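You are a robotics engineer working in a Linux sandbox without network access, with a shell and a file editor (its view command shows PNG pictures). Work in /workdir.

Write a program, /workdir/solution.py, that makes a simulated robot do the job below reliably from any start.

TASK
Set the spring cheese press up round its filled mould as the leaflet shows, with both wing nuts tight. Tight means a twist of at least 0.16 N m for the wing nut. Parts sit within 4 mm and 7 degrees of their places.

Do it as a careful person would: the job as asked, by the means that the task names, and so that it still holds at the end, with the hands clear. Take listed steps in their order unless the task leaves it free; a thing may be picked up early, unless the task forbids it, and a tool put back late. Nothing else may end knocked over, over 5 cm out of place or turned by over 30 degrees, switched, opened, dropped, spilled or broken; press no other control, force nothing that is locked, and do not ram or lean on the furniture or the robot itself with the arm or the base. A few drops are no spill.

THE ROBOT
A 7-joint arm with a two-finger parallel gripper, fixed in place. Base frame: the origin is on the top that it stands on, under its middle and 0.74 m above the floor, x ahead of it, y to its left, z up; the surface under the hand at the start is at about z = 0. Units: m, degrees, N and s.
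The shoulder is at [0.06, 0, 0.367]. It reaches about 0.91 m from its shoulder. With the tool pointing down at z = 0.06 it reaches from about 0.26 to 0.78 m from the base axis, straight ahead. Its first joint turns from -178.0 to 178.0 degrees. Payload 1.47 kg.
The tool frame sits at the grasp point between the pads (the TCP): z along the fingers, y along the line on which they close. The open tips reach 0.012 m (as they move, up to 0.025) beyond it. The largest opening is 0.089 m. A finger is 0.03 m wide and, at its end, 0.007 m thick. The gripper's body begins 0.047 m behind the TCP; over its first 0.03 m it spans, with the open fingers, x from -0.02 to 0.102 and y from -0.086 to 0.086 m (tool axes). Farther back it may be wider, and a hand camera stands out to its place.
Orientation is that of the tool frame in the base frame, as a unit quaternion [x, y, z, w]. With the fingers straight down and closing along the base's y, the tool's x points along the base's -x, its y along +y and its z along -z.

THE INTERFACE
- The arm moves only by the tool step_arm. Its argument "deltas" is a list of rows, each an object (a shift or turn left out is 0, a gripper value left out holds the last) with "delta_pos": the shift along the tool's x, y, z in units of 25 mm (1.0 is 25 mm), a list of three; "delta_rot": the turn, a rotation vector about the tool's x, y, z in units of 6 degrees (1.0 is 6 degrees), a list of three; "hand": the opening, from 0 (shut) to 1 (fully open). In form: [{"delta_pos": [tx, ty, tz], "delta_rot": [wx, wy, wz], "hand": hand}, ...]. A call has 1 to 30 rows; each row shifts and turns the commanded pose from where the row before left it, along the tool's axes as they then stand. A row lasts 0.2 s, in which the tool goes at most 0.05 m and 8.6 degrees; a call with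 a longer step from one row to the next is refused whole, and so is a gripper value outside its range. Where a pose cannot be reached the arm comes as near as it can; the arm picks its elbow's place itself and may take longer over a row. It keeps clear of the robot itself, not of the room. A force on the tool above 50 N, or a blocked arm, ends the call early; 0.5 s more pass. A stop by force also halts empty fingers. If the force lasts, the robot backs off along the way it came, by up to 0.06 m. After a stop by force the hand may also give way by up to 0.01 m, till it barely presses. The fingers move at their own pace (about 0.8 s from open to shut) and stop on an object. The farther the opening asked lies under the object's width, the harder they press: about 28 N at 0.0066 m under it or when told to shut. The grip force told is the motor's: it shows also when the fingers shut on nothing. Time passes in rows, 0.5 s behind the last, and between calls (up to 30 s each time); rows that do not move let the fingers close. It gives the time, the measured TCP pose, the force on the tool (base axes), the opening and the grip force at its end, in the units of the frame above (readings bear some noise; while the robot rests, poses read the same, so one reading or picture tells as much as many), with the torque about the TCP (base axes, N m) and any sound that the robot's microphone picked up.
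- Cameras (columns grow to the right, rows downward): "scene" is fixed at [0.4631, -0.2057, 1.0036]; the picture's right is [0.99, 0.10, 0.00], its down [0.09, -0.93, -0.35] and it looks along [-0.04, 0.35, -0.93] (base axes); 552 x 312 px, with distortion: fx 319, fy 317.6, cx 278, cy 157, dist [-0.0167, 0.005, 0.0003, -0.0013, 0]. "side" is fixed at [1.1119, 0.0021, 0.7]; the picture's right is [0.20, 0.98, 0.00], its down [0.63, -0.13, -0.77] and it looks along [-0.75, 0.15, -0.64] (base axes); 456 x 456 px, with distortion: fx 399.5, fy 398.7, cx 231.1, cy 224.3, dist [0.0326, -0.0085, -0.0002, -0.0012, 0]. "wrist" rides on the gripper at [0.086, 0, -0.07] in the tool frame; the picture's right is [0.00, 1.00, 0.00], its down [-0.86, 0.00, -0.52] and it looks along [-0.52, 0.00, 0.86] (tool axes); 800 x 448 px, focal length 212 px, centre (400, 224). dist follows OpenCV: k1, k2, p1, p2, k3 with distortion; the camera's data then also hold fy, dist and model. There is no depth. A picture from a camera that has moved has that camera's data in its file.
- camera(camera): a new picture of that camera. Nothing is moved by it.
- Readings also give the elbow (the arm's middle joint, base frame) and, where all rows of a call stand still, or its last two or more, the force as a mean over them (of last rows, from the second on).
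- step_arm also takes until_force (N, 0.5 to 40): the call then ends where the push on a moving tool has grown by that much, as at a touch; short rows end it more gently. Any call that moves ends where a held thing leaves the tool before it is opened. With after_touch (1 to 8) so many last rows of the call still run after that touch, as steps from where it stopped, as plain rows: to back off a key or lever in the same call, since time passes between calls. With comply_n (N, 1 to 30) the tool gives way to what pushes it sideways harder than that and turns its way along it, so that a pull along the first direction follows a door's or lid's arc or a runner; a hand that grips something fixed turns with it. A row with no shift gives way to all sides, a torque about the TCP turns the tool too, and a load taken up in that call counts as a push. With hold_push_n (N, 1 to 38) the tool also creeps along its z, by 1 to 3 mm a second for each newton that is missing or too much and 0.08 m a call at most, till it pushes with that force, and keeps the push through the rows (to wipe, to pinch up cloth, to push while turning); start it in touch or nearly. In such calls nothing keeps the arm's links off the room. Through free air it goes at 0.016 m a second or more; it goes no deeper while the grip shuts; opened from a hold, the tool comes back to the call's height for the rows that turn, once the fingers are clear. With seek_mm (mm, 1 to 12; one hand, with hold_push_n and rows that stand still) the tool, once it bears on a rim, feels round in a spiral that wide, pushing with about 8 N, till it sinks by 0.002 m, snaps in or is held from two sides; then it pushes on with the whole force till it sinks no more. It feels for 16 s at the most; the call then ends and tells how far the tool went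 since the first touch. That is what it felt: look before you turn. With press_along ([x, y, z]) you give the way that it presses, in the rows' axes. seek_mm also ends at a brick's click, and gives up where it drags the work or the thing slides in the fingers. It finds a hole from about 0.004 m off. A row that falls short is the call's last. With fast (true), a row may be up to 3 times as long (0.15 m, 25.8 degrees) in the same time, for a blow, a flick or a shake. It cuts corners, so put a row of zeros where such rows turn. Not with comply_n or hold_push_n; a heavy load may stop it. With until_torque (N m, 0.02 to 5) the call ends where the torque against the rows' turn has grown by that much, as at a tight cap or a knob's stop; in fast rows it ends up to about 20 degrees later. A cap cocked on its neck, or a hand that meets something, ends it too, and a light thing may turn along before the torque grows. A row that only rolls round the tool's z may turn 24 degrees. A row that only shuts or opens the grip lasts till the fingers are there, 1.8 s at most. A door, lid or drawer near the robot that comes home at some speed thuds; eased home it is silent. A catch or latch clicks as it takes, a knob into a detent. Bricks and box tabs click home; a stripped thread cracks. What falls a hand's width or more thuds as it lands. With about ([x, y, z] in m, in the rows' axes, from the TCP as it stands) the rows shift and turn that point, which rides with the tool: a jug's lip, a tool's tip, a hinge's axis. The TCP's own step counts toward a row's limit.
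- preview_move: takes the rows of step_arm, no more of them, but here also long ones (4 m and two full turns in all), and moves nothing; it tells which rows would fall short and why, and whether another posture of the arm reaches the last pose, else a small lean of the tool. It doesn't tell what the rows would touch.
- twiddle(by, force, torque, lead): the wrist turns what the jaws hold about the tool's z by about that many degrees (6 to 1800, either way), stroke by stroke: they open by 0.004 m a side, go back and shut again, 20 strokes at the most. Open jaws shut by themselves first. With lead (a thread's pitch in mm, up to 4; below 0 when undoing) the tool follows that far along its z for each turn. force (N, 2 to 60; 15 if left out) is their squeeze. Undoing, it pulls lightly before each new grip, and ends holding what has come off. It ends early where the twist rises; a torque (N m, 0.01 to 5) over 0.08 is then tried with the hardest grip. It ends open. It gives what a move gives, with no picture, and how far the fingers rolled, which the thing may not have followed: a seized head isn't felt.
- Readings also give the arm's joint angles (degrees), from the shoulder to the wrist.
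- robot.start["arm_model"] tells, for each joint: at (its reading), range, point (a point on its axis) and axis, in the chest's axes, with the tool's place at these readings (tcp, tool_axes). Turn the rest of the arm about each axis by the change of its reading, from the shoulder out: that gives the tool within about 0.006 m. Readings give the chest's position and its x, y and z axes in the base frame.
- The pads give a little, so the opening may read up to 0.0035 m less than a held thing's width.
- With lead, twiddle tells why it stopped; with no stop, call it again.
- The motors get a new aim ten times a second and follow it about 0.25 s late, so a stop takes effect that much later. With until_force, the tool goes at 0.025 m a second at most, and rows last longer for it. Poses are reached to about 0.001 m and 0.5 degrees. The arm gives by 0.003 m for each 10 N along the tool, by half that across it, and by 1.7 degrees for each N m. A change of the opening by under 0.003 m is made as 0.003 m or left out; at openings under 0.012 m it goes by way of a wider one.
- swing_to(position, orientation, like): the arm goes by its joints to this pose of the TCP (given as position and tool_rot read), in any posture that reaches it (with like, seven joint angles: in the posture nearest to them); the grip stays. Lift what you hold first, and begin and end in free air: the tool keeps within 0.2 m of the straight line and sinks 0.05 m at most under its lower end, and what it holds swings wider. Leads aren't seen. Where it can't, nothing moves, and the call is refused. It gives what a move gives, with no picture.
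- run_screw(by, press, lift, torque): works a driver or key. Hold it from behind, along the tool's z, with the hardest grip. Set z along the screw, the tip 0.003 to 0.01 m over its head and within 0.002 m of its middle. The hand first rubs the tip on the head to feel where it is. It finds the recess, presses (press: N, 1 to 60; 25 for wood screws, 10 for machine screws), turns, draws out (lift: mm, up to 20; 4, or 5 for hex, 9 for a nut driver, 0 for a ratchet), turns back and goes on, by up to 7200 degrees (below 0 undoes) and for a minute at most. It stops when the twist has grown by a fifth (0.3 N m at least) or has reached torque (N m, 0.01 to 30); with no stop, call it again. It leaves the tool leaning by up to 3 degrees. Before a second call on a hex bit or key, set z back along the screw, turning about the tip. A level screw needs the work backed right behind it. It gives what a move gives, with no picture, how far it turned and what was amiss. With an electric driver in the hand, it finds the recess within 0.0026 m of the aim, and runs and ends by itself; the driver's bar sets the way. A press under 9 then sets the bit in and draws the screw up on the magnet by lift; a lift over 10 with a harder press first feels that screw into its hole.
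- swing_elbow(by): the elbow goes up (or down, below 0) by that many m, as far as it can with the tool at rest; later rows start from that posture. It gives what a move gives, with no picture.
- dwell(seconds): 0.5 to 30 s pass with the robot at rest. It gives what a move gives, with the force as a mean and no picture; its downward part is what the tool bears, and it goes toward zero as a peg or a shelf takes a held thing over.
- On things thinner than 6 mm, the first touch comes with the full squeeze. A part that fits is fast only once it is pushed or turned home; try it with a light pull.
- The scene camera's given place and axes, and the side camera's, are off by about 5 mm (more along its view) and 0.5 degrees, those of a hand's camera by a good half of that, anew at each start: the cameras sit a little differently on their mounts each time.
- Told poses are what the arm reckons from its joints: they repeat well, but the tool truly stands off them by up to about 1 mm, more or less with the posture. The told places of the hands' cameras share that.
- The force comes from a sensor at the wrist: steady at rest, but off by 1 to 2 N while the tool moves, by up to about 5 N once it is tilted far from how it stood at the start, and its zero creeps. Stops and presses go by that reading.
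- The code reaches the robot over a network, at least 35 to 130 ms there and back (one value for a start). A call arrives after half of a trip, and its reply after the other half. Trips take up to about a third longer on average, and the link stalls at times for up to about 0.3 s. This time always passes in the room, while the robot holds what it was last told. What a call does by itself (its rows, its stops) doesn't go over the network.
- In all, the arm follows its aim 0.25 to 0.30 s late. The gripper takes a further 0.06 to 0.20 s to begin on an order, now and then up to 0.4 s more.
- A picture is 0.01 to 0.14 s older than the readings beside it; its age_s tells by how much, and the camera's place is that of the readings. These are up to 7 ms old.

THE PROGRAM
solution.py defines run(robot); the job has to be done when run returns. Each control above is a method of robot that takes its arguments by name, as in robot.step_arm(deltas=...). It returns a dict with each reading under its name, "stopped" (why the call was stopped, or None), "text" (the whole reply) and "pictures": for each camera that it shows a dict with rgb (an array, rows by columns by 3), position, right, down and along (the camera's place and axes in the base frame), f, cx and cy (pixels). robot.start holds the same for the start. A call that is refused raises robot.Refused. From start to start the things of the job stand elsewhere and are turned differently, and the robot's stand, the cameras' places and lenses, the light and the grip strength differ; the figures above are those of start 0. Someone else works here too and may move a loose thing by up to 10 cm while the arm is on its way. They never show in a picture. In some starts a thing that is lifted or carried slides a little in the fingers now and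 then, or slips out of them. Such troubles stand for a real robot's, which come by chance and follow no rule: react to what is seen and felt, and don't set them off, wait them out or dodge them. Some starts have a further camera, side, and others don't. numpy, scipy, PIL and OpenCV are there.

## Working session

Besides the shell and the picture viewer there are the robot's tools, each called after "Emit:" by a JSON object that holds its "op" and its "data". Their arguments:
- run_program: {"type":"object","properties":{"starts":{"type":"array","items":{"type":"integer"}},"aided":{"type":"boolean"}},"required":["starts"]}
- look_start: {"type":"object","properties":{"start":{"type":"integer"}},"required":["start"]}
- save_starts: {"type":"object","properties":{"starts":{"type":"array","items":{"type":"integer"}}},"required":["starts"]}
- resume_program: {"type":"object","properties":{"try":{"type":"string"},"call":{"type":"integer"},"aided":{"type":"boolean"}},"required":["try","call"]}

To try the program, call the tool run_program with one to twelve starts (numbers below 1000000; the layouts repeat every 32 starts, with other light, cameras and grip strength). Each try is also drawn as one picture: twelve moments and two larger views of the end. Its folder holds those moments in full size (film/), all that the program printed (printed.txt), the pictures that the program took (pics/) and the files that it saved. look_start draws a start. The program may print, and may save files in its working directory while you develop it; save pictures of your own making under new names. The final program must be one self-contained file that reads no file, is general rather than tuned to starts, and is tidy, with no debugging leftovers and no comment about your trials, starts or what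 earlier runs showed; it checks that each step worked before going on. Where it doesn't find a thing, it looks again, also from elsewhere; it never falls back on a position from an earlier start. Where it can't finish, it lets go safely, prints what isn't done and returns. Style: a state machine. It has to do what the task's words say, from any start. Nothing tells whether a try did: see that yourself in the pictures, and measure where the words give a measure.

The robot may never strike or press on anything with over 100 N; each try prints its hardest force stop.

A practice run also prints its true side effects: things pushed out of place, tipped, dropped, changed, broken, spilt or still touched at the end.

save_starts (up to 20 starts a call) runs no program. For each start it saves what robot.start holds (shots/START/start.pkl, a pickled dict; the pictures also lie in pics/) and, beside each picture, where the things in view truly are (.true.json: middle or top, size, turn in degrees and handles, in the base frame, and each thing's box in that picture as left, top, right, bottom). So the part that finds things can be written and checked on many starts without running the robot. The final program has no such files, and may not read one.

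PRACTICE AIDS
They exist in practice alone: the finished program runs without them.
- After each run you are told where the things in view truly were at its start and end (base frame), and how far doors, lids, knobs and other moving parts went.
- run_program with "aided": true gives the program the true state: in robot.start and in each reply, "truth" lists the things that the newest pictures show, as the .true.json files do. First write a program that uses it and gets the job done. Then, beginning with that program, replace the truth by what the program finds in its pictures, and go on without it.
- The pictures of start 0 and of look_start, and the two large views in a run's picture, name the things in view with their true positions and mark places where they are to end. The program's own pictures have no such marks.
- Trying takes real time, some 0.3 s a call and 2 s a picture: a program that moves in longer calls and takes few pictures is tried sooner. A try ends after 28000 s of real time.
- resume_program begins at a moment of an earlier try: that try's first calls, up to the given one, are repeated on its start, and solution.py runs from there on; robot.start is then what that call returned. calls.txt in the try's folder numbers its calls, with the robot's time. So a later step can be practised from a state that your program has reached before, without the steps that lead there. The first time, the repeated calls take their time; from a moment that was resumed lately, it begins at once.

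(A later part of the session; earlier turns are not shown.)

Emit:
{"op": "run_program", "data": {"starts": [344,345,346,347,348,349,350,351,352,353,354,355], "aided": true}}

```text
start 344: the program ran to its end; ended at 828 s after 463 calls; force stops 0; side effects: none; picture: runs/047_start344/film.png
truly, at the start (base frame, m): press base middle [0.429, 0.197, 0.096], turned -5.0 degrees; drip dish middle [0.192, 0.121, 0.01], turned 26.0 degrees; filled cheese mould middle [0.131, 0.303, 0.036], turned 90.0 degrees; cheese follower middle [0.637, 0.076, 0.022], turned -177.0 degrees; cross bar middle [0.42, -0.023, 0.009], turned 18.0 degrees; press spring middle [0.719, 0.086, 0.014], turned -93.0 degrees; thrust collar middle [0.701, 0.288, 0.005], turned 94.0 degrees; press spring middle [0.799, -0.002, 0.014], turned 99.0 degrees; thrust collar middle [0.451, 0.311, 0.005], turned 78.0 degrees; wing nut middle [0.773, 0.15, 0.008], turned -179.0 degrees; wing nut middle [0.728, -0.032, 0.008], turned 90.0 degrees; cheese press leaflet middle [0.55, 0.454, 0.133], turned 1.0 degrees
truly, at the end (base frame, m): press base middle [0.43, 0.197, 0.096], turned -4.0 degrees; drip dish middle [0.43, 0.196, 0.042], turned -39.0 degrees; filled cheese mould middle [0.431, 0.197, 0.071], turned 26.0 degrees; cheese follower middle [0.431, 0.198, 0.103], turned -136.0 degrees; cross bar middle [0.429, 0.198, 0.134], turned -4.0 degrees; press spring middle [0.517, 0.19, 0.157], turned -8.0 degrees; thrust collar middle [0.518, 0.191, 0.176], turned 153.0 degrees; press spring middle [0.341, 0.204, 0.157], turned -162.0 degrees; thrust collar middle [0.341, 0.204, 0.175], turned 118.0 degrees; wing nut middle [0.517, 0.19, 0.191], turned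 -86.0 degrees; wing nut middle [0.342, 0.203, 0.191], turned 96.0 degrees; cheese press leaflet middle [0.55, 0.454, 0.133], turned 1.0 degrees
pick: the collar is not where it was
The press is set up, and both wing nuts are tight.

start 345: the program ran to its end; ended at 890 s after 485 calls; force stops 0; side effects: none; picture: runs/047_start345/film.png
truly, at the start (base frame, m): press base middle [0.42, 0.273, 0.096], turned 1.0 degrees; drip dish middle [0.178, 0.187, 0.01], turned 4.0 degrees; filled cheese mould middle [0.133, 0.376, 0.036], turned 9.0 degrees; cheese follower middle [0.771, 0.29, 0.022], turned -145.0 degrees; cross bar middle [0.381, 0.133, 0.009], turned 3.0 degrees; press spring middle [0.496, 0.42, 0.014], turned -81.0 degrees; thrust collar middle [0.583, 0.361, 0.005], turned -55.0 degrees; press spring middle [0.707, 0.187, 0.014], turned -150.0 degrees; thrust collar middle [0.648, 0.417, 0.005], turned -48.0 degrees; wing nut middle [0.466, 0.052, 0.008], turned 17.0 degrees; wing nut middle [0.582, 0.31, 0.008], turned -159.0 degrees
truly, at the end (base frame, m): press base middle [0.42, 0.273, 0.096], turned 1.0 degrees; drip dish middle [0.42, 0.272, 0.042], turned -130.0 degrees; filled cheese mould middle [0.42, 0.273, 0.071], turned -20.0 degrees; cheese follower middle [0.42, 0.273, 0.103], turned -65.0 degrees; cross bar middle [0.42, 0.274, 0.134], turned 1.0 degrees; press spring middle [0.331, 0.27, 0.157], turned 94.0 degrees; thrust collar middle [0.332, 0.27, 0.175], turned -65.0 degrees; press spring middle [0.507, 0.276, 0.157], turned -92.0 degrees; thrust collar middle [0.508, 0.275, 0.175], turned 14.0 degrees; wing nut middle [0.332, 0.271, 0.191], turned -79.0 degrees; wing nut middle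 [0.508, 0.275, 0.191], turned -77.0 degrees; cheese press leaflet middle [0.32, 0.562, 0.133], turned -4.0 degrees
pick: the spring is not where it was
stand_up: the wing nut is not where it was
The press is set up, and both wing nuts are tight.

start 346: the program ran to its end; ended at 814 s after 458 calls; force stops 0; side effects: none; picture: runs/047_start346/film.png
truly, at the start (base frame, m): press base middle [0.402, -0.139, 0.096], turned -46.0 degrees; drip dish middle [0.187, -0.192, 0.01], turned -37.0 degrees; filled cheese mould middle [0.276, 0.075, 0.036], turned 143.0 degrees; cheese follower middle [0.623, -0.383, 0.022], turned -147.0 degrees; cross bar middle [0.271, -0.295, 0.009], turned -115.0 degrees; press spring middle [0.513, -0.075, 0.014], turned 121.0 degrees; thrust collar middle [0.497, -0.286, 0.005], turned -140.0 degrees; press spring middle [0.33, -0.364, 0.014], turned 104.0 degrees; thrust collar middle [0.701, -0.337, 0.005], turned -8.0 degrees; wing nut middle [0.566, -0.295, 0.008], turned 119.0 degrees; wing nut middle [0.65, -0.179, 0.008], turned 26.0 degrees
truly, at the end (base frame, m): press base middle [0.402, -0.14, 0.096], turned -46.0 degrees; drip dish middle [0.402, -0.14, 0.042], turned -24.0 degrees; filled cheese mould middle [0.402, -0.139, 0.071], turned 52.0 degrees; cheese follower middle [0.402, -0.14, 0.103], turned -102.0 degrees; cross bar middle [0.403, -0.139, 0.134], turned -46.0 degrees; press spring middle [0.463, -0.203, 0.157], turned 154.0 degrees; thrust collar middle [0.34, -0.077, 0.175], turned -68.0 degrees; press spring middle [0.34, -0.077, 0.157], turned -115.0 degrees; thrust collar middle [0.463, -0.203, 0.176], turned 67.0 degrees; wing nut middle [0.463, -0.203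, 0.191], turned 51.0 degrees; wing nut middle [0.34, -0.077, 0.191], turned 59.0 degrees; cheese press leaflet middle [0.595, 0.073, 0.133], turned -44.0 degrees
The press is set up, and both wing nuts are tight.

start 347: the program ran to its end; ended at 952 s after 513 calls; force stops 0; side effects: none; picture: runs/047_start347/film.png
truly, at the start (base frame, m): press base middle [0.28, -0.4, 0.096], turned -90.0 degrees; drip dish middle [0.093, -0.241, 0.01], turned -124.0 degrees; filled cheese mould middle [0.345, -0.03, 0.036], turned -143.0 degrees; cheese follower middle [0.357, -0.583, 0.022], turned -64.0 degrees; cross bar middle [0.051, -0.471, 0.009], turned 24.0 degrees; press spring middle [0.434, -0.475, 0.014], turned 1.0 degrees; thrust collar middle [0.371, -0.744, 0.005], turned -40.0 degrees; press spring middle [0.095, -0.568, 0.014], turned 148.0 degrees; thrust collar middle [0.399, -0.428, 0.005], turned -108.0 degrees; wing nut middle [0.412, -0.345, 0.008], turned 69.0 degrees; wing nut middle [0.264, -0.608, 0.008], turned -148.0 degrees; cheese press leaflet middle [0.561, -0.399, 0.133], turned -89.0 degrees; tin whey basin middle [0.573, 0.14, 0.031], turned 180.0 degrees
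truly, at the end (base frame, m): press base middle [0.28, -0.4, 0.096], turned -90.0 degrees; drip dish middle [0.28, -0.401, 0.042], turned -138.0 degrees; filled cheese mould middle [0.28, -0.401, 0.071], turned 97.0 degrees; cheese follower middle [0.28, -0.401, 0.103], turned -139.0 degrees; cross bar middle [0.281, -0.401, 0.134], turned 90.0 degrees; press spring middle [0.279, -0.313, 0.157], turned -152.0 degrees; thrust collar middle [0.28, -0.489, 0.176], turned 6.0 degrees; press spring middle [0.281, -0.489, 0.157], turned 159.0 degrees; thrust collar middle [0.28, -0.313, 0.175], turned -77.0 degrees; wing nut middle [0.279, -0.312, 0.191], turned 16.0 degrees; wing nut middle [0.28, -0.488, 0.191], turned -170.0 degrees; cheese press leaflet middle [0.561, -0.399, 0.133], turned -89.0 degrees
carry: the cross bar has slipped
carry: the cross bar has slipped
carry: the held thing left the tool; the commanded pose is now the measured one
The press is set up, and both wing nuts are tight.

start 348: the program ran to its end; ended at 791 s after 423 calls; force stops 0; side effects: none; picture: runs/047_start348/film.png
truly, at the start (base frame, m): press base middle [0.471, 0.254, 0.096], turned -16.0 degrees; drip dish middle [0.229, 0.187, 0.01], turned -4.0 degrees; filled cheese mould middle [0.214, 0.36, 0.036], turned 131.0 degrees; cheese follower middle [0.807, 0.338, 0.022], turned 140.0 degrees; cross bar middle [0.478, 0.048, 0.009], turned -26.0 degrees; press spring middle [0.486, 0.406, 0.014], turned 96.0 degrees; thrust collar middle [0.741, 0.115, 0.005], turned 12.0 degrees; press spring middle [0.673, 0.184, 0.014], turned 52.0 degrees; thrust collar middle [0.687, 0.435, 0.005], turned 43.0 degrees; wing nut middle [0.671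, 0.052, 0.008], turned -142.0 degrees; wing nut middle [0.581, 0.401, 0.008], turned 119.0 degrees; cheese press leaflet middle [0.421, 0.551, 0.133], turned -2.0 degrees
truly, at the end (base frame, m): press base middle [0.47, 0.253, 0.096], turned -16.0 degrees; drip dish middle [0.47, 0.252, 0.042], turned -78.0 degrees; filled cheese mould middle [0.469, 0.253, 0.071], turned 100.0 degrees; cheese follower middle [0.47, 0.253, 0.103], turned -176.0 degrees; cross bar middle [0.47, 0.254, 0.134], turned -16.0 degrees; press spring middle [0.555, 0.23, 0.157], turned 171.0 degrees; thrust collar middle [0.555, 0.229, 0.175], turned 71.0 degrees; press spring middle [0.385, 0.277, 0.157], turned 104.0 degrees; thrust collar middle [0.385, 0.277, 0.175], turned 52.0 degrees; wing nut middle [0.555, 0.229, 0.191], turned -97.0 degrees; wing nut middle [0.385, 0.277, 0.191], turned 85.0 degrees; cheese press leaflet middle [0.421, 0.551, 0.133], turned -2.0 degrees
The press is set up, and both wing nuts are tight.

start 349: the program ran to its end; ended at 879 s after 489 calls; force stops 0; side effects: none; picture: runs/047_start349/film.png
truly, at the start (base frame, m): press base middle [0.559, 0.125, 0.096], turned 142.0 degrees; drip dish middle [0.612, 0.407, 0.01], turned -165.0 degrees; filled cheese mould middle [0.764, 0.224, 0.036], turned -178.0 degrees; cheese follower middle [0.204, 0.011, 0.022], turned 127.0 degrees; cross bar middle [0.347, 0.296, 0.009], turned -135.0 degrees; press spring middle [0.359, 0.146, 0.014], turned 15.0 degrees; thrust collar middle [0.586, 0.287, 0.005], turned 141.0 degrees; press spring middle [0.438, -0.026, 0.014], turned 171.0 degrees; thrust collar middle [0.412, 0.024, 0.005], turned -113.0 degrees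; wing nut middle [0.49, -0.089, 0.008], turned 1.0 degrees; wing nut middle [0.561, -0.174, 0.008], turned -180.0 degrees; cheese press leaflet middle [0.768, -0.022, 0.133], turned -134.0 degrees
truly, at the end (base frame, m): press base middle [0.558, 0.124, 0.096], turned 142.0 degrees; drip dish middle [0.557, 0.123, 0.042], turned 173.0 degrees; filled cheese mould middle [0.558, 0.125, 0.071], turned 174.0 degrees; cheese follower middle [0.557, 0.124, 0.103], turned 179.0 degrees; cross bar middle [0.558, 0.124, 0.134], turned 142.0 degrees; press spring middle [0.488, 0.177, 0.157], turned 30.0 degrees; thrust collar middle [0.488, 0.177, 0.176], turned -167.0 degrees; press spring middle [0.627, 0.07, 0.157], turned -117.0 degrees; thrust collar middle [0.628, 0.069, 0.175], turned -60.0 degrees; wing nut middle [0.628, 0.07, 0.191], turned -119.0 degrees; wing nut middle [0.488, 0.178, 0.191], turned -120.0 degrees; cheese press leaflet middle [0.768, -0.022, 0.133], turned -134.0 degrees
pick: stopped in row 2: the held thing left the tool; the commanded pose is now the measured one
stand_up: the wing nut is not where it was
The press is set up, and both wing nuts are tight.

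start 350: the program ran to its end; ended at 725 s after 427 calls; force stops 0; side effects: none; picture: runs/047_start350/film.png
truly, at the start (base frame, m): press base middle [0.438, 0.132, 0.096], turned -1.0 degrees; drip dish middle [0.182, 0.139, 0.01], turned 13.0 degrees; filled cheese mould middle [0.119, 0.277, 0.036], turned -176.0 degrees; cheese follower middle [0.705, 0.233, 0.022], turned -60.0 degrees; cross bar middle [0.512, -0.069, 0.009], turned 4.0 degrees; press spring middle [0.447, 0.231, 0.014], turned 83.0 degrees; thrust collar middle [0.643, 0.004, 0.005], turned 16.0 degrees; press spring middle [0.639, 0.143, 0.014], turned 136.0 degrees; thrust collar middle [0.554, -0.181, 0.005], turned 29.0 degrees; wing nut middle [0.628, 0.083, 0.008], turned 122.0 degrees; wing nut middle [0.694, 0.15, 0.008], turned -9.0 degrees
truly, at the end (base frame, m): press base middle [0.437, 0.132, 0.096], turned -2.0 degrees; drip dish middle [0.437, 0.131, 0.042], turned -51.0 degrees; filled cheese mould middle [0.437, 0.133, 0.071], turned 137.0 degrees; cheese follower middle [0.438, 0.133, 0.103], turned -32.0 degrees; cross bar middle [0.438, 0.132, 0.134], turned -2.0 degrees; press spring middle [0.525, 0.13, 0.157], turned 79.0 degrees; thrust collar middle [0.349, 0.135, 0.175], turned 106.0 degrees; press spring middle [0.35, 0.136, 0.157], turned -160.0 degrees; thrust collar middle [0.525, 0.13, 0.176], turned 115.0 degrees; wing nut middle [0.525, 0.129, 0.191], turned -86.0 degrees; wing nut middle [0.349, 0.136, 0.191], turned -82.0 degrees; cheese press leaflet middle [0.412, 0.388, 0.133], turned -4.0 degrees
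The press is set up, and both wing nuts are tight.

start 351: the program ran to its end; ended at 792 s after 458 calls; force stops 0; side effects: none; picture: runs/047_start351/film.png
truly, at the start (base frame, m): press base middle [0.497, 0.156, 0.096], turned -131.0 degrees; drip dish middle [0.619, 0.389, 0.01], turned -164.0 degrees; filled cheese mould middle [0.722, 0.299, 0.036], turned -135.0 degrees; cheese follower middle [0.192, 0.065, 0.022], turned -58.0 degrees; cross bar middle [0.427, 0.271, 0.009], turned -133.0 degrees; press spring middle [0.407, 0.36, 0.014], turned 179.0 degrees; thrust collar middle [0.566, 0.037, 0.005], turned 11.0 degrees; press spring middle [0.326, 0.104, 0.014], turned 33.0 degrees; thrust collar middle [0.375, 0.046, 0.005], turned 86.0 degrees; wing nut middle [0.322, -0.053, 0.008], turned -22.0 degrees; wing nut middle [0.403, -0.095, 0.008], turned 18.0 degrees; enamel whey jug middle [0.273, -0.473, 0.075], turned 65.0 degrees; cheese press leaflet middle [0.679, -0.059, 0.133], turned -134.0 degrees
truly, at the end (base frame, m): press base middle [0.497, 0.156, 0.096], turned -131.0 degrees; drip dish middle [0.497, 0.155, 0.042], turned 156.0 degrees; filled cheese mould middle [0.497, 0.155, 0.071], turned -71.0 degrees; cheese follower middle [0.497, 0.155, 0.103], turned -129.0 degrees; cross bar middle [0.499, 0.156, 0.134], turned -131.0 degrees; press spring middle [0.44, 0.089, 0.157], turned 137.0 degrees; thrust collar middle [0.44, 0.089, 0.176], turned -46.0 degrees; press spring middle [0.555, 0.221, 0.157], turned -58.0 degrees; thrust collar middle [0.556, 0.221, 0.175], turned -46.0 degrees; wing nut middle [0.439, 0.089, 0.191], turned 150.0 degrees; wing nut middle [0.555, 0.222,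 0.191], turned 146.0 degrees; cheese press leaflet middle [0.679, -0.059, 0.133], turned -134.0 degrees
The press is set up, and both wing nuts are tight.

start 352: the program ran to its end; ended at 481 s after 199 calls; force stops 0; side effects: none; picture: runs/047_start352/film.png
truly, at the start (base frame, m): press base middle [0.367, 0.312, 0.096], turned -88.0 degrees; drip dish middle [0.193, 0.119, 0.01], turned 16.0 degrees; filled cheese mould middle [0.135, 0.369, 0.036], turned -176.0 degrees; cheese follower middle [0.628, 0.33, 0.022], turned 28.0 degrees; cross bar middle [0.399, 0.145, 0.009], turned 6.0 degrees; press spring middle [0.579, 0.409, 0.014], turned 105.0 degrees; thrust collar middle [0.469, 0.046, 0.005], turned -141.0 degrees; press spring middle [0.493, 0.198, 0.014], turned -140.0 degrees; thrust collar middle [0.698, 0.19, 0.005], turned -28.0 degrees; wing nut middle [0.567, 0.064, 0.008], turned -16.0 degrees; wing nut middle [0.499, 0.351, 0.008], turned 73.0 degrees; cheese press leaflet middle [0.431, 0.562, 0.133], turned 0.0 degrees
truly, at the end (base frame, m): press base middle [0.367, 0.312, 0.096], turned -88.0 degrees; drip dish middle [0.367, 0.311, 0.042], turned 0.0 degrees; filled cheese mould middle [0.367, 0.311, 0.071], turned 144.0 degrees; cheese follower middle [0.368, 0.312, 0.103], turned 30.0 degrees; cross bar middle [0.395, 0.177, 0.015], turned 6.0 degrees; press spring middle [0.579, 0.409, 0.014], turned 105.0 degrees; thrust collar middle [0.469, 0.046, 0.005], turned -141.0 degrees; press spring middle [0.49, 0.226, 0.014], turned -154.0 degrees; thrust collar middle [0.698, 0.19, 0.005], turned -28.0 degrees; wing nut middle [0.567, 0.064, 0.008], turned -16.0 degrees; wing nut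 middle [0.499, 0.351, 0.008], turned 73.0 degrees; tin whey basin middle [-0.14, 0.573, 0.031], turned -90.0 degrees
carry: the cross bar has slipped
plan: there is no room to take the cross bar
plan: there is no room to take the cross bar
plan: there is no room to take the cross bar
plan: there is no room to take the cross bar
plan: there is no room to take the cross bar
plan: there is no room to take the cross bar
plan: there is no room to take the cross bar
Not done: cross bar not fitted, spring not fitted, spring not fitted, collar not fitted, collar not fitted, wing nut not fitted, wing nut not fitted, wing nut not tight, wing nut not tight

start 353: the program ran to its end; ended at 800 s after 459 calls; force stops 0; side effects: none; picture: runs/047_start353/film.png
truly, at the start (base frame, m): press base middle [0.276, -0.425, 0.096], turned -93.0 degrees; drip dish middle [0.211, -0.195, 0.01], turned -89.0 degrees; filled cheese mould middle [0.336, -0.178, 0.036], turned -76.0 degrees; cheese follower middle [0.412, -0.71, 0.022], turned -59.0 degrees; cross bar middle [0.072, -0.405, 0.009], turned 136.0 degrees; press spring middle [0.054, -0.556, 0.014], turned 9.0 degrees; thrust collar middle [0.155, -0.707, 0.005], turned -23.0 degrees; press spring middle [0.394, -0.577, 0.014], turned -168.0 degrees; thrust collar middle [0.409, -0.519, 0.005], turned 71.0 degrees; wing nut middle [0.398, -0.288, 0.008], turned -47.0 degrees; wing nut middle [0.223, -0.585, 0.008], turned -13.0 degrees; cheese press leaflet middle [0.564, -0.385, 0.133], turned -92.0 degrees
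truly, at the end (base frame, m): press base middle [0.276, -0.425, 0.096], turned -93.0 degrees; drip dish middle [0.275, -0.425, 0.042], turned -138.0 degrees; filled cheese mould middle [0.276, -0.425, 0.071], turned -110.0 degrees; cheese follower middle [0.276, -0.426, 0.103], turned 13.0 degrees; cross bar middle [0.277, -0.425, 0.134], turned 86.0 degrees; press spring middle [0.281, -0.337, 0.157], turned 169.0 degrees; thrust collar middle [0.282, -0.337, 0.175], turned 51.0 degrees; press spring middle [0.272, -0.513, 0.157], turned -115.0 degrees; thrust collar middle [0.272, -0.513, 0.175], turned 128.0 degrees; wing nut middle [0.271, -0.513, 0.191], turned 8.0 degrees; wing nut middle [0.281, -0.337, 0.191], turned 6.0 degrees; cheese press leaflet middle [0.564, -0.385, 0.133], turned -92.0 degrees
The press is set up, and both wing nuts are tight.

start 354: the program ran to its end; ended at 821 s after 463 calls; force stops 0; side effects: none; picture: runs/047_start354/film.png
truly, at the start (base frame, m): press base middle [0.44, 0.163, 0.096], turned 4.0 degrees; drip dish middle [0.206, 0.15, 0.01], turned -7.0 degrees; filled cheese mould middle [0.203, 0.276, 0.036], turned 8.0 degrees; cheese follower middle [0.639, 0.302, 0.022], turned -52.0 degrees; cross bar middle [0.474, -0.073, 0.009], turned 116.0 degrees; press spring middle [0.303, 0.057, 0.014], turned 99.0 degrees; thrust collar middle [0.67, 0.059, 0.005], turned 95.0 degrees; press spring middle [0.409, 0.35, 0.014], turned -90.0 degrees; thrust collar middle [0.573, 0.007, 0.005], turned 178.0 degrees; wing nut middle [0.757, 0.053, 0.008], turned -107.0 degrees; wing nut middle [0.48, 0.321, 0.008], turned -96.0 degrees; cheese press leaflet middle [0.549, 0.475, 0.133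], turned 0.0 degrees
truly, at the end (base frame, m): press base middle [0.439, 0.163, 0.096], turned 4.0 degrees; drip dish middle [0.439, 0.163, 0.042], turned -91.0 degrees; filled cheese mould middle [0.439, 0.163, 0.071], turned -79.0 degrees; cheese follower middle [0.44, 0.164, 0.103], turned -17.0 degrees; cross bar middle [0.439, 0.163, 0.134], turned -176.0 degrees; press spring middle [0.528, 0.17, 0.157], turned 162.0 degrees; thrust collar middle [0.351, 0.157, 0.175], turned -169.0 degrees; press spring middle [0.352, 0.156, 0.157], turned -20.0 degrees; thrust collar middle [0.527, 0.17, 0.175], turned -90.0 degrees; wing nut middle [0.527, 0.17, 0.191], turned -79.0 degrees; wing nut middle [0.351, 0.156, 0.191], turned -83.0 degrees; cheese press leaflet middle [0.549, 0.475, 0.133], turned 0.0 degrees
pick: the spring is not where it was
The press is set up, and both wing nuts are tight.

start 355: the program ran to its end; ended at 782 s after 444 calls; force stops 0; side effects: none; picture: runs/047_start355/film.png
truly, at the start (base frame, m): press base middle [0.4, 0.364, 0.096], turned 1.0 degrees; drip dish middle [0.206, 0.091, 0.01], turned -5.0 degrees; filled cheese mould middle [0.191, 0.383, 0.036], turned 10.0 degrees; cheese follower middle [0.717, 0.33, 0.022], turned 158.0 degrees; cross bar middle [0.454, 0.082, 0.009], turned -117.0 degrees; press spring middle [0.549, 0.211, 0.014], turned -164.0 degrees; thrust collar middle [0.592, 0.311, 0.005], turned -157.0 degrees; press spring middle [0.635, 0.229, 0.014], turned -3.0 degrees; thrust collar middle [0.336, 0.252, 0.005], turned -93.0 degrees; wing nut middle [0.524, 0.25, 0.008], turned -178.0 degrees; wing nut middle [0.642, 0.037, 0.008], turned -167.0 degrees
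truly, at the end (base frame, m): press base middle [0.401, 0.364, 0.096], turned 1.0 degrees; drip dish middle [0.4, 0.362, 0.042], turned -37.0 degrees; filled cheese mould middle [0.401, 0.363, 0.071], turned 56.0 degrees; cheese follower middle [0.4, 0.363, 0.103], turned 98.0 degrees; cross bar middle [0.401, 0.365, 0.134], turned -179.0 degrees; press spring middle [0.488, 0.366, 0.157], turned -178.0 degrees; thrust collar middle [0.313, 0.363, 0.175], turned -96.0 degrees; press spring middle [0.313, 0.363, 0.157], turned 69.0 degrees; thrust collar middle [0.489, 0.366, 0.175], turned 88.0 degrees; wing nut middle [0.313, 0.362, 0.191], turned 102.0 degrees; wing nut middle [0.489, 0.365, 0.191], turned -79.0 degrees; cheese press leaflet middle [0.442, 0.566, 0.133], turned 0.0 degrees
stand_up: the held thing left the tool; the commanded pose is now the measured one
The press is set up, and both wing nuts are tight.
```

```bash
cd /workdir; python3 dev/summ.py 047 14 | cut -c1-190; grep -n "STATE\|SETBACK\|FIT\|PIC" runs/047_start352/log.txt | sed -n '/cross bar/,$p' | head -70 | cut -c1-170
```

```text
047_start344 probes - | maxF (np.float64(5.5), '457.7 start_thread wing nut') | torques ['0.24', '0.26']
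     312.8 pick collar: FIT collar q 0.00 err [-46.1 -20.3  -0.5] yaw 0.0 lean 0/0
     312.8 pick collar: SETBACK the collar is not where it was
     331.7 survey collar: leaflet err [ 6.  -0.   0.1] yaw 0.0 lean 0/0
     476.1 relocate wing nut
     521.5 stand_up wing nut: FIT wing nut q 0.18 err [ 1.1  0.5 -0.5] yaw -62.4 lean 0/0
047_start345 probes win2 | maxF (np.float64(6.1), '605.1 start_thread wing nut') | torques ['0.26', '0.24']
     224.4 pick spring: FIT spring q 0.00 err [69.7 35.2  0. ] yaw 0.0 lean 0/0
     224.4 pick spring: SETBACK the spring is not where it was
     422.4 relocate wing nut
     468.6 stand_up wing nut: FIT wing nut q 0.15 err [15.3  2.1 -3. ] yaw -6.6 lean 90/0
     468.6 stand_up wing nut: SETBACK the wing nut is not where it was
047_start346 probes spr3 col5 | maxF (np.float64(8.1), '425.2 start_thread wing nut') | torques ['0.28', '0.24']
     303.3 align collar: HAND collar q 0.24 err [ 0.6  0.5 -0.2] yaw 0.0 lean 1/0
     334.6 align collar: HAND collar q 0.38 err [1.1 0.4 1.3] yaw 0.0 lean 1/7
047_start347 probes - | maxF (np.float64(5.1), '826.9 run_down wing nut') | torques ['0.25', '0.26']
     180.8 carry cross bar: SETBACK the cross bar has slipped
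     238.5 carry cross bar: SETBACK the cross bar has slipped
     335.8 carry spring: SETBACK the held thing left the tool; the commanded pose is now the measured one
     522.8 relocate wing nut
047_start348 probes spr3 | maxF (np.float64(7.4), '420.9 start_thread wing nut') | torques ['0.25', '0.25']
047_start349 probes - | maxF (np.float64(6.1), '536.0 start_thread wing nut') | torques ['0.26', '0.25']
     179.0 pick cross bar: SETBACK stopped in row 2: the held thing left the tool; the commanded pose is now the measured one
     407.7 relocate wing nut
     428.8 relocate wing nut: FIT wing nut q 0.28 err [ 1.3 -0.1 -0. ] yaw -19.7 lean 90/90
     464.6 stand_up wing nut: FIT wing nut q 0.15 err [ 0.4 -1.2 -0.5] yaw -37.9 lean 0/0
     464.6 stand_up wing nut: SETBACK the wing nut is not where it was
047_start350 probes - | maxF (np.float64(6.5), '447.4 start_thread wing nut') | torques ['0.24', '0.29']
047_start351 probes col2 win2 | maxF (np.float64(7.6), '428.7 pick wing nut') | torques ['0.28', '0.24']
     9.1 look_round None: leaflet err [ 5.8  4.4 -0. ] yaw 0.3 lean 0/0
047_start352 probes - | maxF (np.float64(4.3), '114.5 carry mould') | torques []
     178.2 carry cross bar: SETBACK the cross bar has slipped
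     191.4 plan cross bar: SETBACK there is no room to take the cross bar
     234.3 plan cross bar: SETBACK there is no room to take the cross bar
     277.9 plan cross bar: SETBACK there is no room to take the cross bar
     321.8 plan cross bar: SETBACK there is no room to take the cross bar
     365.2 plan cross bar: SETBACK there is no room to take the cross bar
     406.9 plan cross bar: SETBACK there is no room to take the cross bar
     448.6 plan cross bar: SETBACK there is no room to take the cross bar
047_start353 probes spr9 | maxF (np.float64(6.2), '447.5 pick wing nut') | torques ['0.27', '0.25']
047_start354 probes spr3 col3 | maxF (np.float64(6.1), '663.8 run_down wing nut') | torques ['0.24', '0.27']
     212.3 pick spring: FIT spring q 0.02 err [89.7  9.2  0. ] yaw 0.0 lean 0/0
     212.3 pick spring: SETBACK the spring is not where it was
047_start355 probes - | maxF (np.float64(5.7), '502.4 start_thread wing nut') | torques ['0.24', '0.26']
     8.1 look_round None: leaflet err [6.7 2.3 0.1] yaw -0.6 lean 0/0
     400.4 relocate wing nut
     433.4 stand_up wing nut: SETBACK the held thing left the tool; the commanded pose is now the measured one
180:STATE plan cross bar
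181:STATE pick cross bar
186:  PIC 26 
187:  FIT cross bar q 0.81 err [-0.2  0.1 -0.2] yaw -0.5 lean 0/0
189:  PIC 27 
190:  FIT cross bar q 0.80 err [ 0.   0.3 -0.2] yaw -0.5 lean 0/0
194:STATE carry cross bar
196:SETBACK the cross bar has slipped
197:STATE recover cross bar
200:STATE survey cross bar
202:  PIC 28 
204:  PIC 29 
206:  PIC 30 
208:  PIC 31 
210:  PIC 32 
212:  PIC 33 
230:STATE choose cross bar
231:STATE plan cross bar
232:SETBACK there is no room to take the cross bar
233:STATE recover cross bar
236:STATE survey cross bar
238:  PIC 34 
240:  PIC 35 
242:  PIC 36 
244:  PIC 37 
246:  PIC 38 
248:  PIC 39 
266:STATE choose cross bar
267:STATE plan cross bar
268:SETBACK there is no room to take the cross bar
269:STATE recover cross bar
272:STATE survey cross bar
274:  PIC 40 
276:  PIC 41 
278:  PIC 42 
280:  PIC 43 
282:  PIC 44 
284:  PIC 45 
302:STATE choose cross bar
303:STATE plan cross bar
304:SETBACK there is no room to take the cross bar
305:STATE recover cross bar
308:STATE survey cross bar
310:  PIC 46 
312:  PIC 47 
314:  PIC 48 
316:  PIC 49 
318:  PIC 50 
320:  PIC 51 
338:STATE choose cross bar
339:STATE plan cross bar
340:SETBACK there is no room to take the cross bar
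341:STATE recover cross bar
344:STATE survey cross bar
346:  PIC 52 
348:  PIC 53 
350:  PIC 54 
352:  PIC 55 
354:  PIC 56 
356:  PIC 57 
374:STATE choose cross bar
375:STATE plan cross bar
376:SETBACK there is no room to take the cross bar
377:STATE recover cross bar
380:STATE survey cross bar
382:  PIC 58 
384:  PIC 59 
386:  PIC 60 
388:  PIC 61 
390:  PIC 62 
```

View /workdir/runs/047_start352/film.png

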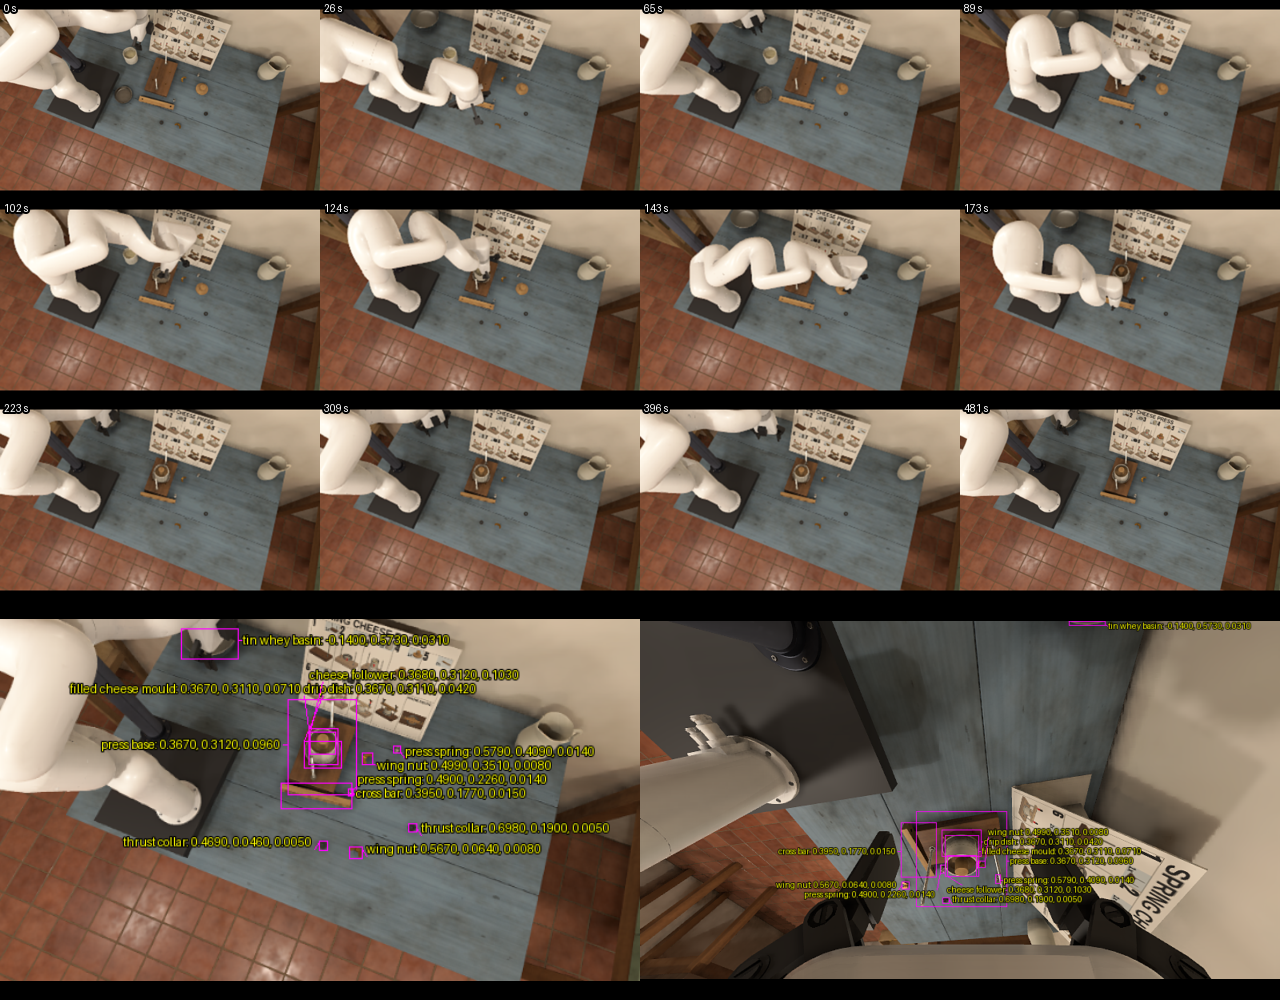

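```bash
cd /workdir; cat src/a_geo.py
```

```text
"""Sets a spring cheese press up round its mould and tightens both wing nuts.

Every part is found with the hand's camera, by fitting a model of its shape to the pictures. Grasps and arm
postures are chosen against a model of the obstacles. A state machine (Job) works through the leaflet's steps,
checks each one, and fetches a part again if it was moved or has slipped.
"""
import itertools
from dataclasses import dataclass, field

import cv2
import numpy as np
from scipy import ndimage, optimize, spatial
from scipy.spatial.transform import Rotation

MM = 1e-3
UP = np.array([0.0, 0.0, 1.0])
FLAT = np.array([1.0, 1.0, 0.0])


class Setback(Exception):
    """A step did not work; it may be tried again."""


# ---------------------------------------------------------------- geometry

def rot(vector):
    return cv2.Rodrigues(np.asarray(vector, float))[0]


def rotvec(R):
    return Rotation.from_matrix(R).as_rotvec()


def spin(degrees):
    return rot(UP * np.radians(degrees))


def tipped(yaw, lean):
    """Axes whose x heads for yaw and whose z leans from the upright by lean."""
    return spin(yaw) @ rot([np.radians(lean), 0, 0])


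def level(degrees):
    return spin(degrees)[:, 0]


def heading(vector):
    return np.degrees(np.arctan2(vector[1], vector[0]))


def wrap(degrees, period=360):
    return (degrees + period / 2) % period - period / 2


def apart(a, b):
    return float(np.hypot(a[0] - b[0], a[1] - b[1]))


def down(yaw, tilt=0):
    """Tool axes: x heads for yaw, and the fingers lean from straight down toward x by tilt."""
    return spin(yaw) @ np.diag([1.0, -1.0, -1.0]) @ rot([0, np.radians(tilt), 0])


@dataclass
class Pose:
    p: np.ndarray
    R: np.ndarray = field(default_factory=lambda: np.eye(3))

    def __matmul__(self, other):
        return Pose(self(other.p), self.R @ other.R)

    def __call__(self, points):
        return np.asarray(points) @ self.R.T + self.p

    def inverse(self):
        return Pose(-self.p @ self.R, self.R.T)

    def shifted(self, shift):
        return Pose(self.p + shift, self.R)

    def turned(self, turn, about):
        return Pose(about + turn @ (self.p - about), turn @ self.R)

    @property
    def yaw(self):
        return heading(self.R[:, 0])

    @property
    def lean(self):
        return np.degrees(np.arccos(np.clip(self.R[2, 2], -1, 1)))


# ---------------------------------------------------------------- the press

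@dataclass(frozen=True)
class Kind:
    """A part's size. Its frame lies in the middle of its underside, with z up and x along its length."""
    name: str
    length: float
    width: float
    height: float
    held_width: float = 0    # of the place where the jaws take it
    opening: float = 0       # of the jaws on their way to it
    tips_at: float = 0       # height of the finger tips on it
    mouth: float = 0         # height at which it meets what it is fitted to
    seat: float = 0          # height of its underside in the finished press
    leans: tuple = (0,)      # with which it can rest on the table

    @property
    def is_round(self):
        return self.length == self.width

    def hull(self):
        """Points round the part's bottom, its shoulder and its top."""
        if self.is_round:
            angles = np.linspace(0, 2 * np.pi, 16, endpoint=False)
            outline = np.c_[np.cos(angles), np.sin(angles)] * self.width / 2
        else:
            outline = np.array([(x * self.length, y * self.width)
                                for x in np.linspace(-0.5, 0.5, 11) for y in (-0.5, 0.5)])
        top = outline * {FOLLOWER: 2 * KNOB_RADIUS / self.width, NUT: (1, 0.25)}.get(self, 1)
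        rings = ((outline, 0), (outline, min(SHOULDER, self.height)), (top, self.height))
        return np.vstack([np.insert(points, 2, height, axis=1) for points, height in rings])


BASE = Kind("base", 0.230, 0.144, 0.032)
DISH = Kind("drip dish", 0.108, 0.108, 0.020, 0.005, 0.024, 0.009, 0.042, 0.032)
MOULD = Kind("mould", 0.084, 0.084, 0.072, 0.084, 0.089, 0.040, 0.041, 0.035)
FOLLOWER = Kind("follower", 0.076, 0.076, 0.044, 0.034, 0.052, 0.024, 0.107, 0.081)
BAR = Kind("cross bar", 0.216, 0.030, 0.018, 0.030, 0.048, 0.005, 0.193, 0.125, (0, 90))
SPRING = Kind("spring", 0.015, 0.015, 0.028, 0.015, 0.032, 0.006, 0.193, 0.143, (0, 90))
COLLAR = Kind("collar", 0.024, 0.024, 0.009, 0.024, 0.040, 0.0015, 0.193, 0.171)
NUT = Kind("wing nut", 0.042, 0.016, 0.021, 0.016, 0.034, 0.003, 0.193, 0.188, (0, 90, 121))
LEAFLET = Kind("leaflet", 0.420, 0.193, 0.265)

ROD_AT, ROD_RADIUS, ROD_TOP = 0.088, 0.004, 0.193
PEG_AT = 0.043
PITCH = 1.25 * MM
KNOB_RADIUS = 0.017
SHOULDER = 0.012          # height of the follower's disc, and of a nut's boss
LEAFLET_RUN = 0.165


def resting(kind, spot, R):
    """The pose, with the given axes, of a part that touches the table and has its middle over a spot."""
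    return Pose((spot - R[:, 2] * kind.height / 2) * FLAT - UP * (kind.hull() @ R[2]).min(), R)


def ways_to_rest(kind, spot):
    """Poses that a small part may have at a spot, in steps of 45 degrees."""
    return [resting(kind, spot, tipped(yaw, lean)) for lean in kind.leans
            for yaw in range(0, (45 if kind.is_round else 180) if lean == 0 else (180 if kind.is_round else 360), 45)]


def ways_to_lean(kind, spot, yaw):
    """Poses of a large part that rests on the table at one side and on something else at the other."""
    turns = [rot(level(yaw + side) * np.arctan2(rise, kind.length if side % 180 else kind.width))
             for rise in (0.02, 0.04) for side in range(0, 360, 45 if kind.is_round else 90)]
    poses = [resting(kind, spot, turn @ tipped(yaw, lean)) for lean in kind.leans for turn in turns]
    return [pose for pose in poses if pose.lean < 100]


@dataclass(eq=False)
class Part:
    kind: Kind
    pose: Pose = None
    rod: int = 0             # -1 or 1 for a part that goes on one rod
    at_press: Pose = None    # where it last was, once it has been brought to the press
    fitted: bool = False
    tight: bool = False
    turned: float = 0        # degrees by which a nut has been run down

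    @property
    def upright(self):
        return self.pose.lean < 45

    @property
    def middle(self):
        return self.pose(UP * self.kind.height / 2)

    @property
    def on_table(self):
        return self.middle[2] < max(self.kind.height, 0.02)

    def at_rest(self):
        """The nearest pose in which the part rests on the table."""
        lean = min(self.kind.leans, key=lambda lean: abs(lean - self.pose.lean))
        return resting(self.kind, self.middle, tipped(heading(self.pose.R[:, 2]) + 90 if lean else self.pose.yaw, lean))

    def off_rest(self):
        """The motion from that pose to the one that it has; it is none unless the part lies on something."""
        return self.pose @ self.at_rest().inverse()

    def solids(self):
        kind, pose = self.kind, self.pose
        top = pose(kind.hull())[:, 2].max()
        if not self.upright:
            return [slab(Pose(self.middle, pose.R), kind.length + 4 * MM, kind.height + 4 * MM, top)]
        if kind is BASE:
            return [slab(pose, kind.length, kind.width, top)] + \
                [post(pose([side * ROD_AT, 0, 0]), ROD_RADIUS, ROD_TOP) for side in (-1, 1)] + \
                [post(pose([x * PEG_AT, y * PEG_AT, 0]), 0.003, 0.041) for x in (-1, 1) for y in (-1, 1)]
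        if kind is FOLLOWER:
            return [post(pose.p, kind.width / 2, pose.p[2] + SHOULDER), post(pose.p, KNOB_RADIUS, top)]
        return [post(pose.p, kind.width / 2, top) if kind.is_round else slab(pose, kind.length, kind.width, top)]


# ---------------------------------------------------------------- obstacles

def post(at, radius, top):
    return at[0], at[1], 0, 0, 0, radius, top


def slab(pose, length, width, top):
    return pose.p[0], pose.p[1], np.radians(pose.yaw), length / 2, width / 2, 0, top


STAND_PLATE = slab(Pose(np.array([0.003, 0.045, 0])), 0.266, 0.340, 0.100)
STAND_POST = post((-0.09, 0.17), 0.045, 1.0)
ARM_FOOT = post((0.06, 0), 0.065, 0.45)
LINK_OBSTACLES = (STAND_PLATE, post((-0.09, 0.17), 0.005, 1.0))    # the robot itself gives the post its berth
LAST_AZIMUTH = 85         # the forearm is clear of the post up to here


def gaps(solids, points):
    """Distance of each point from the nearest solid. A solid is a rounded box that rises from the table."""
    x, y, yaw, a, b, radius, top = np.array(solids).T
    dx, dy = points[..., :1] - x, points[..., 1:2] - y
    u = np.abs(dx * np.cos(yaw) + dy * np.sin(yaw)) - a
    v = np.abs(dy * np.cos(yaw) - dx * np.sin(yaw)) - b
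    beside = np.hypot(np.maximum(u, 0), np.maximum(v, 0)) + np.minimum(np.maximum(u, v), 0) - radius
    above = points[..., 2:] - top
    outside = np.hypot(np.maximum(beside, 0), np.maximum(above, 0))
    return (outside + np.minimum(np.maximum(beside, above), 0)).min(-1)


class World:
    """Where things are believed to be."""

    def __init__(self):
        self.base, self.leaflet = Part(BASE), Part(LEAFLET)
        self.steps = [Part(kind) for kind in (DISH, MOULD, FOLLOWER, BAR)] + \
            [Part(kind, rod=rod) for kind in (SPRING, COLLAR, NUT) for rod in (1, -1)]
        self.mould, self.nuts = self.steps[1], self.steps[-2:]
        self.bare_spots = np.zeros((0, 4))    # places on the table, each with the radius that is seen to be clear

    def known(self, but=()):
        return [part for part in [self.base] + self.steps if part.pose is not None and part not in but]

    def seat(self, part):
        if part.kind is FOLLOWER and self.mould.fitted:
            return self.mould.pose @ Pose(UP * (FOLLOWER.seat - MOULD.seat))
        return self.base.pose @ Pose(np.array([part.rod * ROD_AT, 0, part.kind.seat]))

    def seated(self, part):
        """Whether a part is in its place; a nut may be anywhere on its way down the thread."""
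        seat = self.seat(part)
        above, lowest = part.pose.p[2] - seat.p[2], (-13 if part.kind is NUT else -4) * MM
        return apart(part.pose.p, seat.p) < 3.3 * MM and part.pose.lean < 6 and lowest < above < 4 * MM

    def place(self, part, pose):
        """Notes a part's pose; what is fitted to the base goes with it."""
        if part is self.base and part.pose is not None:
            for other in self.steps:
                if other.fitted:
                    other.pose = pose @ part.pose.inverse() @ other.pose
        part.pose = pose

    def backdrop(self):
        """The wall behind the leaflet, and the back corners of the table with their crockery."""
        pose = self.leaflet.pose
        if pose is None:
            return []
        return [slab(pose @ Pose(np.array([0, 0.62, 0])), 3, 1, 2)] + \
            [slab(pose @ Pose(np.array([side * 0.7, 0, 0])), 0.4, 0.24, 0.2) for side in (-1, 1)]

    def room(self, balls, but=(), fixed=(STAND_PLATE, STAND_POST, ARM_FOOT)):
        """The least distance of balls (..., n, 4) from everything on the table."""
        points = balls[..., :3]
        solids = [solid for part in self.known(but) for solid in part.solids()]
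        gap = gaps(solids + self.backdrop() + list(fixed), points)
        pose = self.leaflet.pose
        if pose is not None:
            slope = np.array([0, -LEAFLET.height, LEAFLET_RUN]) / np.hypot(LEAFLET.height, LEAFLET_RUN)
            face = (pose.inverse()(points) + [0, LEAFLET.width / 2, 0]) @ slope
            card = gaps([slab(pose, LEAFLET.length, LEAFLET.width, LEAFLET.height)], points)
            gap = np.minimum(gap, np.maximum(card, face))
        return (gap - balls[..., 3]).min(-1)


# ---------------------------------------------------------------- the robot's shape

FULL_OPENING = 0.089
PAD_HALF = 0.015


def tip_reach(opening):
    return np.interp(opening, [0, 0.022, 0.045, 0.067, 0.089], [0.0242, 0.025, 0.0233, 0.019, 0.012])


def finger_balls(opening):
    tip, pad = tip_reach(opening), opening / 2
    rows = [(0.0115, pad + 0.0035, tip - 0.0035, 0.0035), (0.010, pad + 0.005, tip - 0.015, 0.005),
            (0.009, pad + 0.007, tip - 0.030, 0.007), (0.007, pad + 0.011, tip - 0.046, 0.011),
            (0.006, pad + 0.026, tip - 0.061, 0.013), (0.006, 0.046 + 0.31 * opening, -0.068, 0.014)]
    return np.array([(i * x, side * y, z, r) for x, y, z, r in rows for i in (-1, 0, 1) for side in (-1, 1)])


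PALM_BALLS = np.array(
    [(x, y, -0.055, 0.008) for x in (-0.013, 0, 0.013) for y in np.linspace(-0.042, 0.042, 7)] +
    [(0, y, z, r) for y in (-0.026, 0, 0.026) for z, r in ((-0.078, 0.028), (-0.100, 0.031))] +
    [(0, y, -0.128, 0.039) for y in (-0.015, 0.015)] +
    [(0, 0, z, 0.046) for z in np.linspace(-0.16, -0.26, 5)] +
    [(-0.040, y, z, 0.018) for y in (-0.010, 0.010) for z in (-0.098, -0.122)] +
    [(0.086, 0, -0.072, 0.021), (0.066, 0, -0.092, 0.011), (0.048, 0, -0.108, 0.011),
     (0, 0.048, -0.162, 0.014)])


def carried(balls, pose):
    return np.c_[pose(balls[:, :3]), balls[:, 3]]


class Kinematics:
    """The arm's chain of joints; angles are in radians."""
    TURN_SCALE = 0.3

    def __init__(self, start):
        model, chest = start["arm_model"], np.array(start["chest position"])
        self.at, self.limits = np.radians(model["at"]), np.radians(model["range"])
        self.points = np.array(model["point"]) + chest
        self.axes = np.array(model["axis"]) / np.linalg.norm(model["axis"], axis=1)[:, None]
        self.tool = Pose(np.array(model["tcp"]) + chest,
                         Rotation.from_matrix(np.transpose(model["tool_axes"])).as_matrix())
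        self.shoulder = self.points[1]

    def azimuth(self, point):
        return heading(point - self.shoulder)

    def around(self, azimuth, radius, height):
        return self.shoulder * FLAT + radius * level(azimuth) + UP * height

    def chain(self, q):
        link, points, axes = Pose(np.zeros(3)), [], []
        for point, axis, change in zip(self.points, self.axes, q - self.at):
            points.append(link(point))
            axes.append(link.R @ axis)
            turn = rot(axis * change)
            link = link @ Pose(point - turn @ point, turn)
        return link @ self.tool, np.array(points), np.array(axes)

    def forward(self, q):
        return self.chain(q)[0]

    def link_balls(self, q):
        _, points, axes = self.chain(q)
        elbow, wrist = points[3], points[5]
        balls = [(*(wrist - axes[4] * back), 0.055) for back in (0.06, 0.12, 0.18, 0.24, 0.30)]
        balls += [(*(wrist + axes[5] * side - axes[4] * back), 0.05) for side in (-0.05, 0, 0.05) for back in (0, 0.06)]
        return np.array(balls + [(*elbow, 0.085)])

    def toward(self, q, pose, weights=1.0):
        """One least-motion step toward a pose: new joints, the error before it, and the Jacobian."""
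        now, points, axes = self.chain(q)
        error = np.r_[pose.p - now.p, self.TURN_SCALE * rotvec(pose.R @ now.R.T)]
        J = np.vstack([np.cross(axes, now.p - points).T, self.TURN_SCALE * axes.T]) * weights
        step = weights * (J.T @ np.linalg.solve(J @ J.T + 2e-5 * np.eye(6), error))
        step *= min(1, 0.4 / (np.abs(step).max() + 1e-9))
        low, high = np.minimum(self.limits[:, 0] + 0.06, q), np.maximum(self.limits[:, 1] - 0.06, q)
        return np.clip(q + step, low, high), np.linalg.norm(error), J

    def solve(self, pose, elbow=0):
        """Joints that reach the pose with the third joint at elbow degrees, or None."""
        azimuth = self.azimuth(pose.p)
        roll = wrap(azimuth - heading(np.cross(UP, pose.R[:, 1])))
        q = np.radians(np.clip([azimuth - 0.8 * elbow, 25, elbow, 115, 0, 40, roll], -170, 170))
        for _ in range(40):
            q, error, _ = self.toward(q, pose, np.array([1, 1, 0, 1, 0.5, 1, 1]))
            if error < 0.3 * MM:
                return q
        return None

    def glide(self, q, shift):
        """Joints after a straight shift as the robot makes it (None if out of reach), and how freely it goes."""
        start, freedom = self.forward(q), 1.0
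        for part in np.linspace(0, 1, 2 + int(np.linalg.norm(shift) / 0.02)):
            for _ in range(3):
                q, error, J = self.toward(q, start.shifted(shift * part))
            if error > MM:
                return None, 0
            freedom = min(freedom, np.linalg.svd(J, compute_uv=False)[-1])
        return q, freedom

    def stand_upper_arm(self, q):
        """A posture near q in which the upper arm is upright and the tool points down."""
        return np.array([np.radians(self.azimuth(self.forward(q).p)) - q[2], 0, q[2], q[3], 0, np.pi - q[3], q[6]])
```

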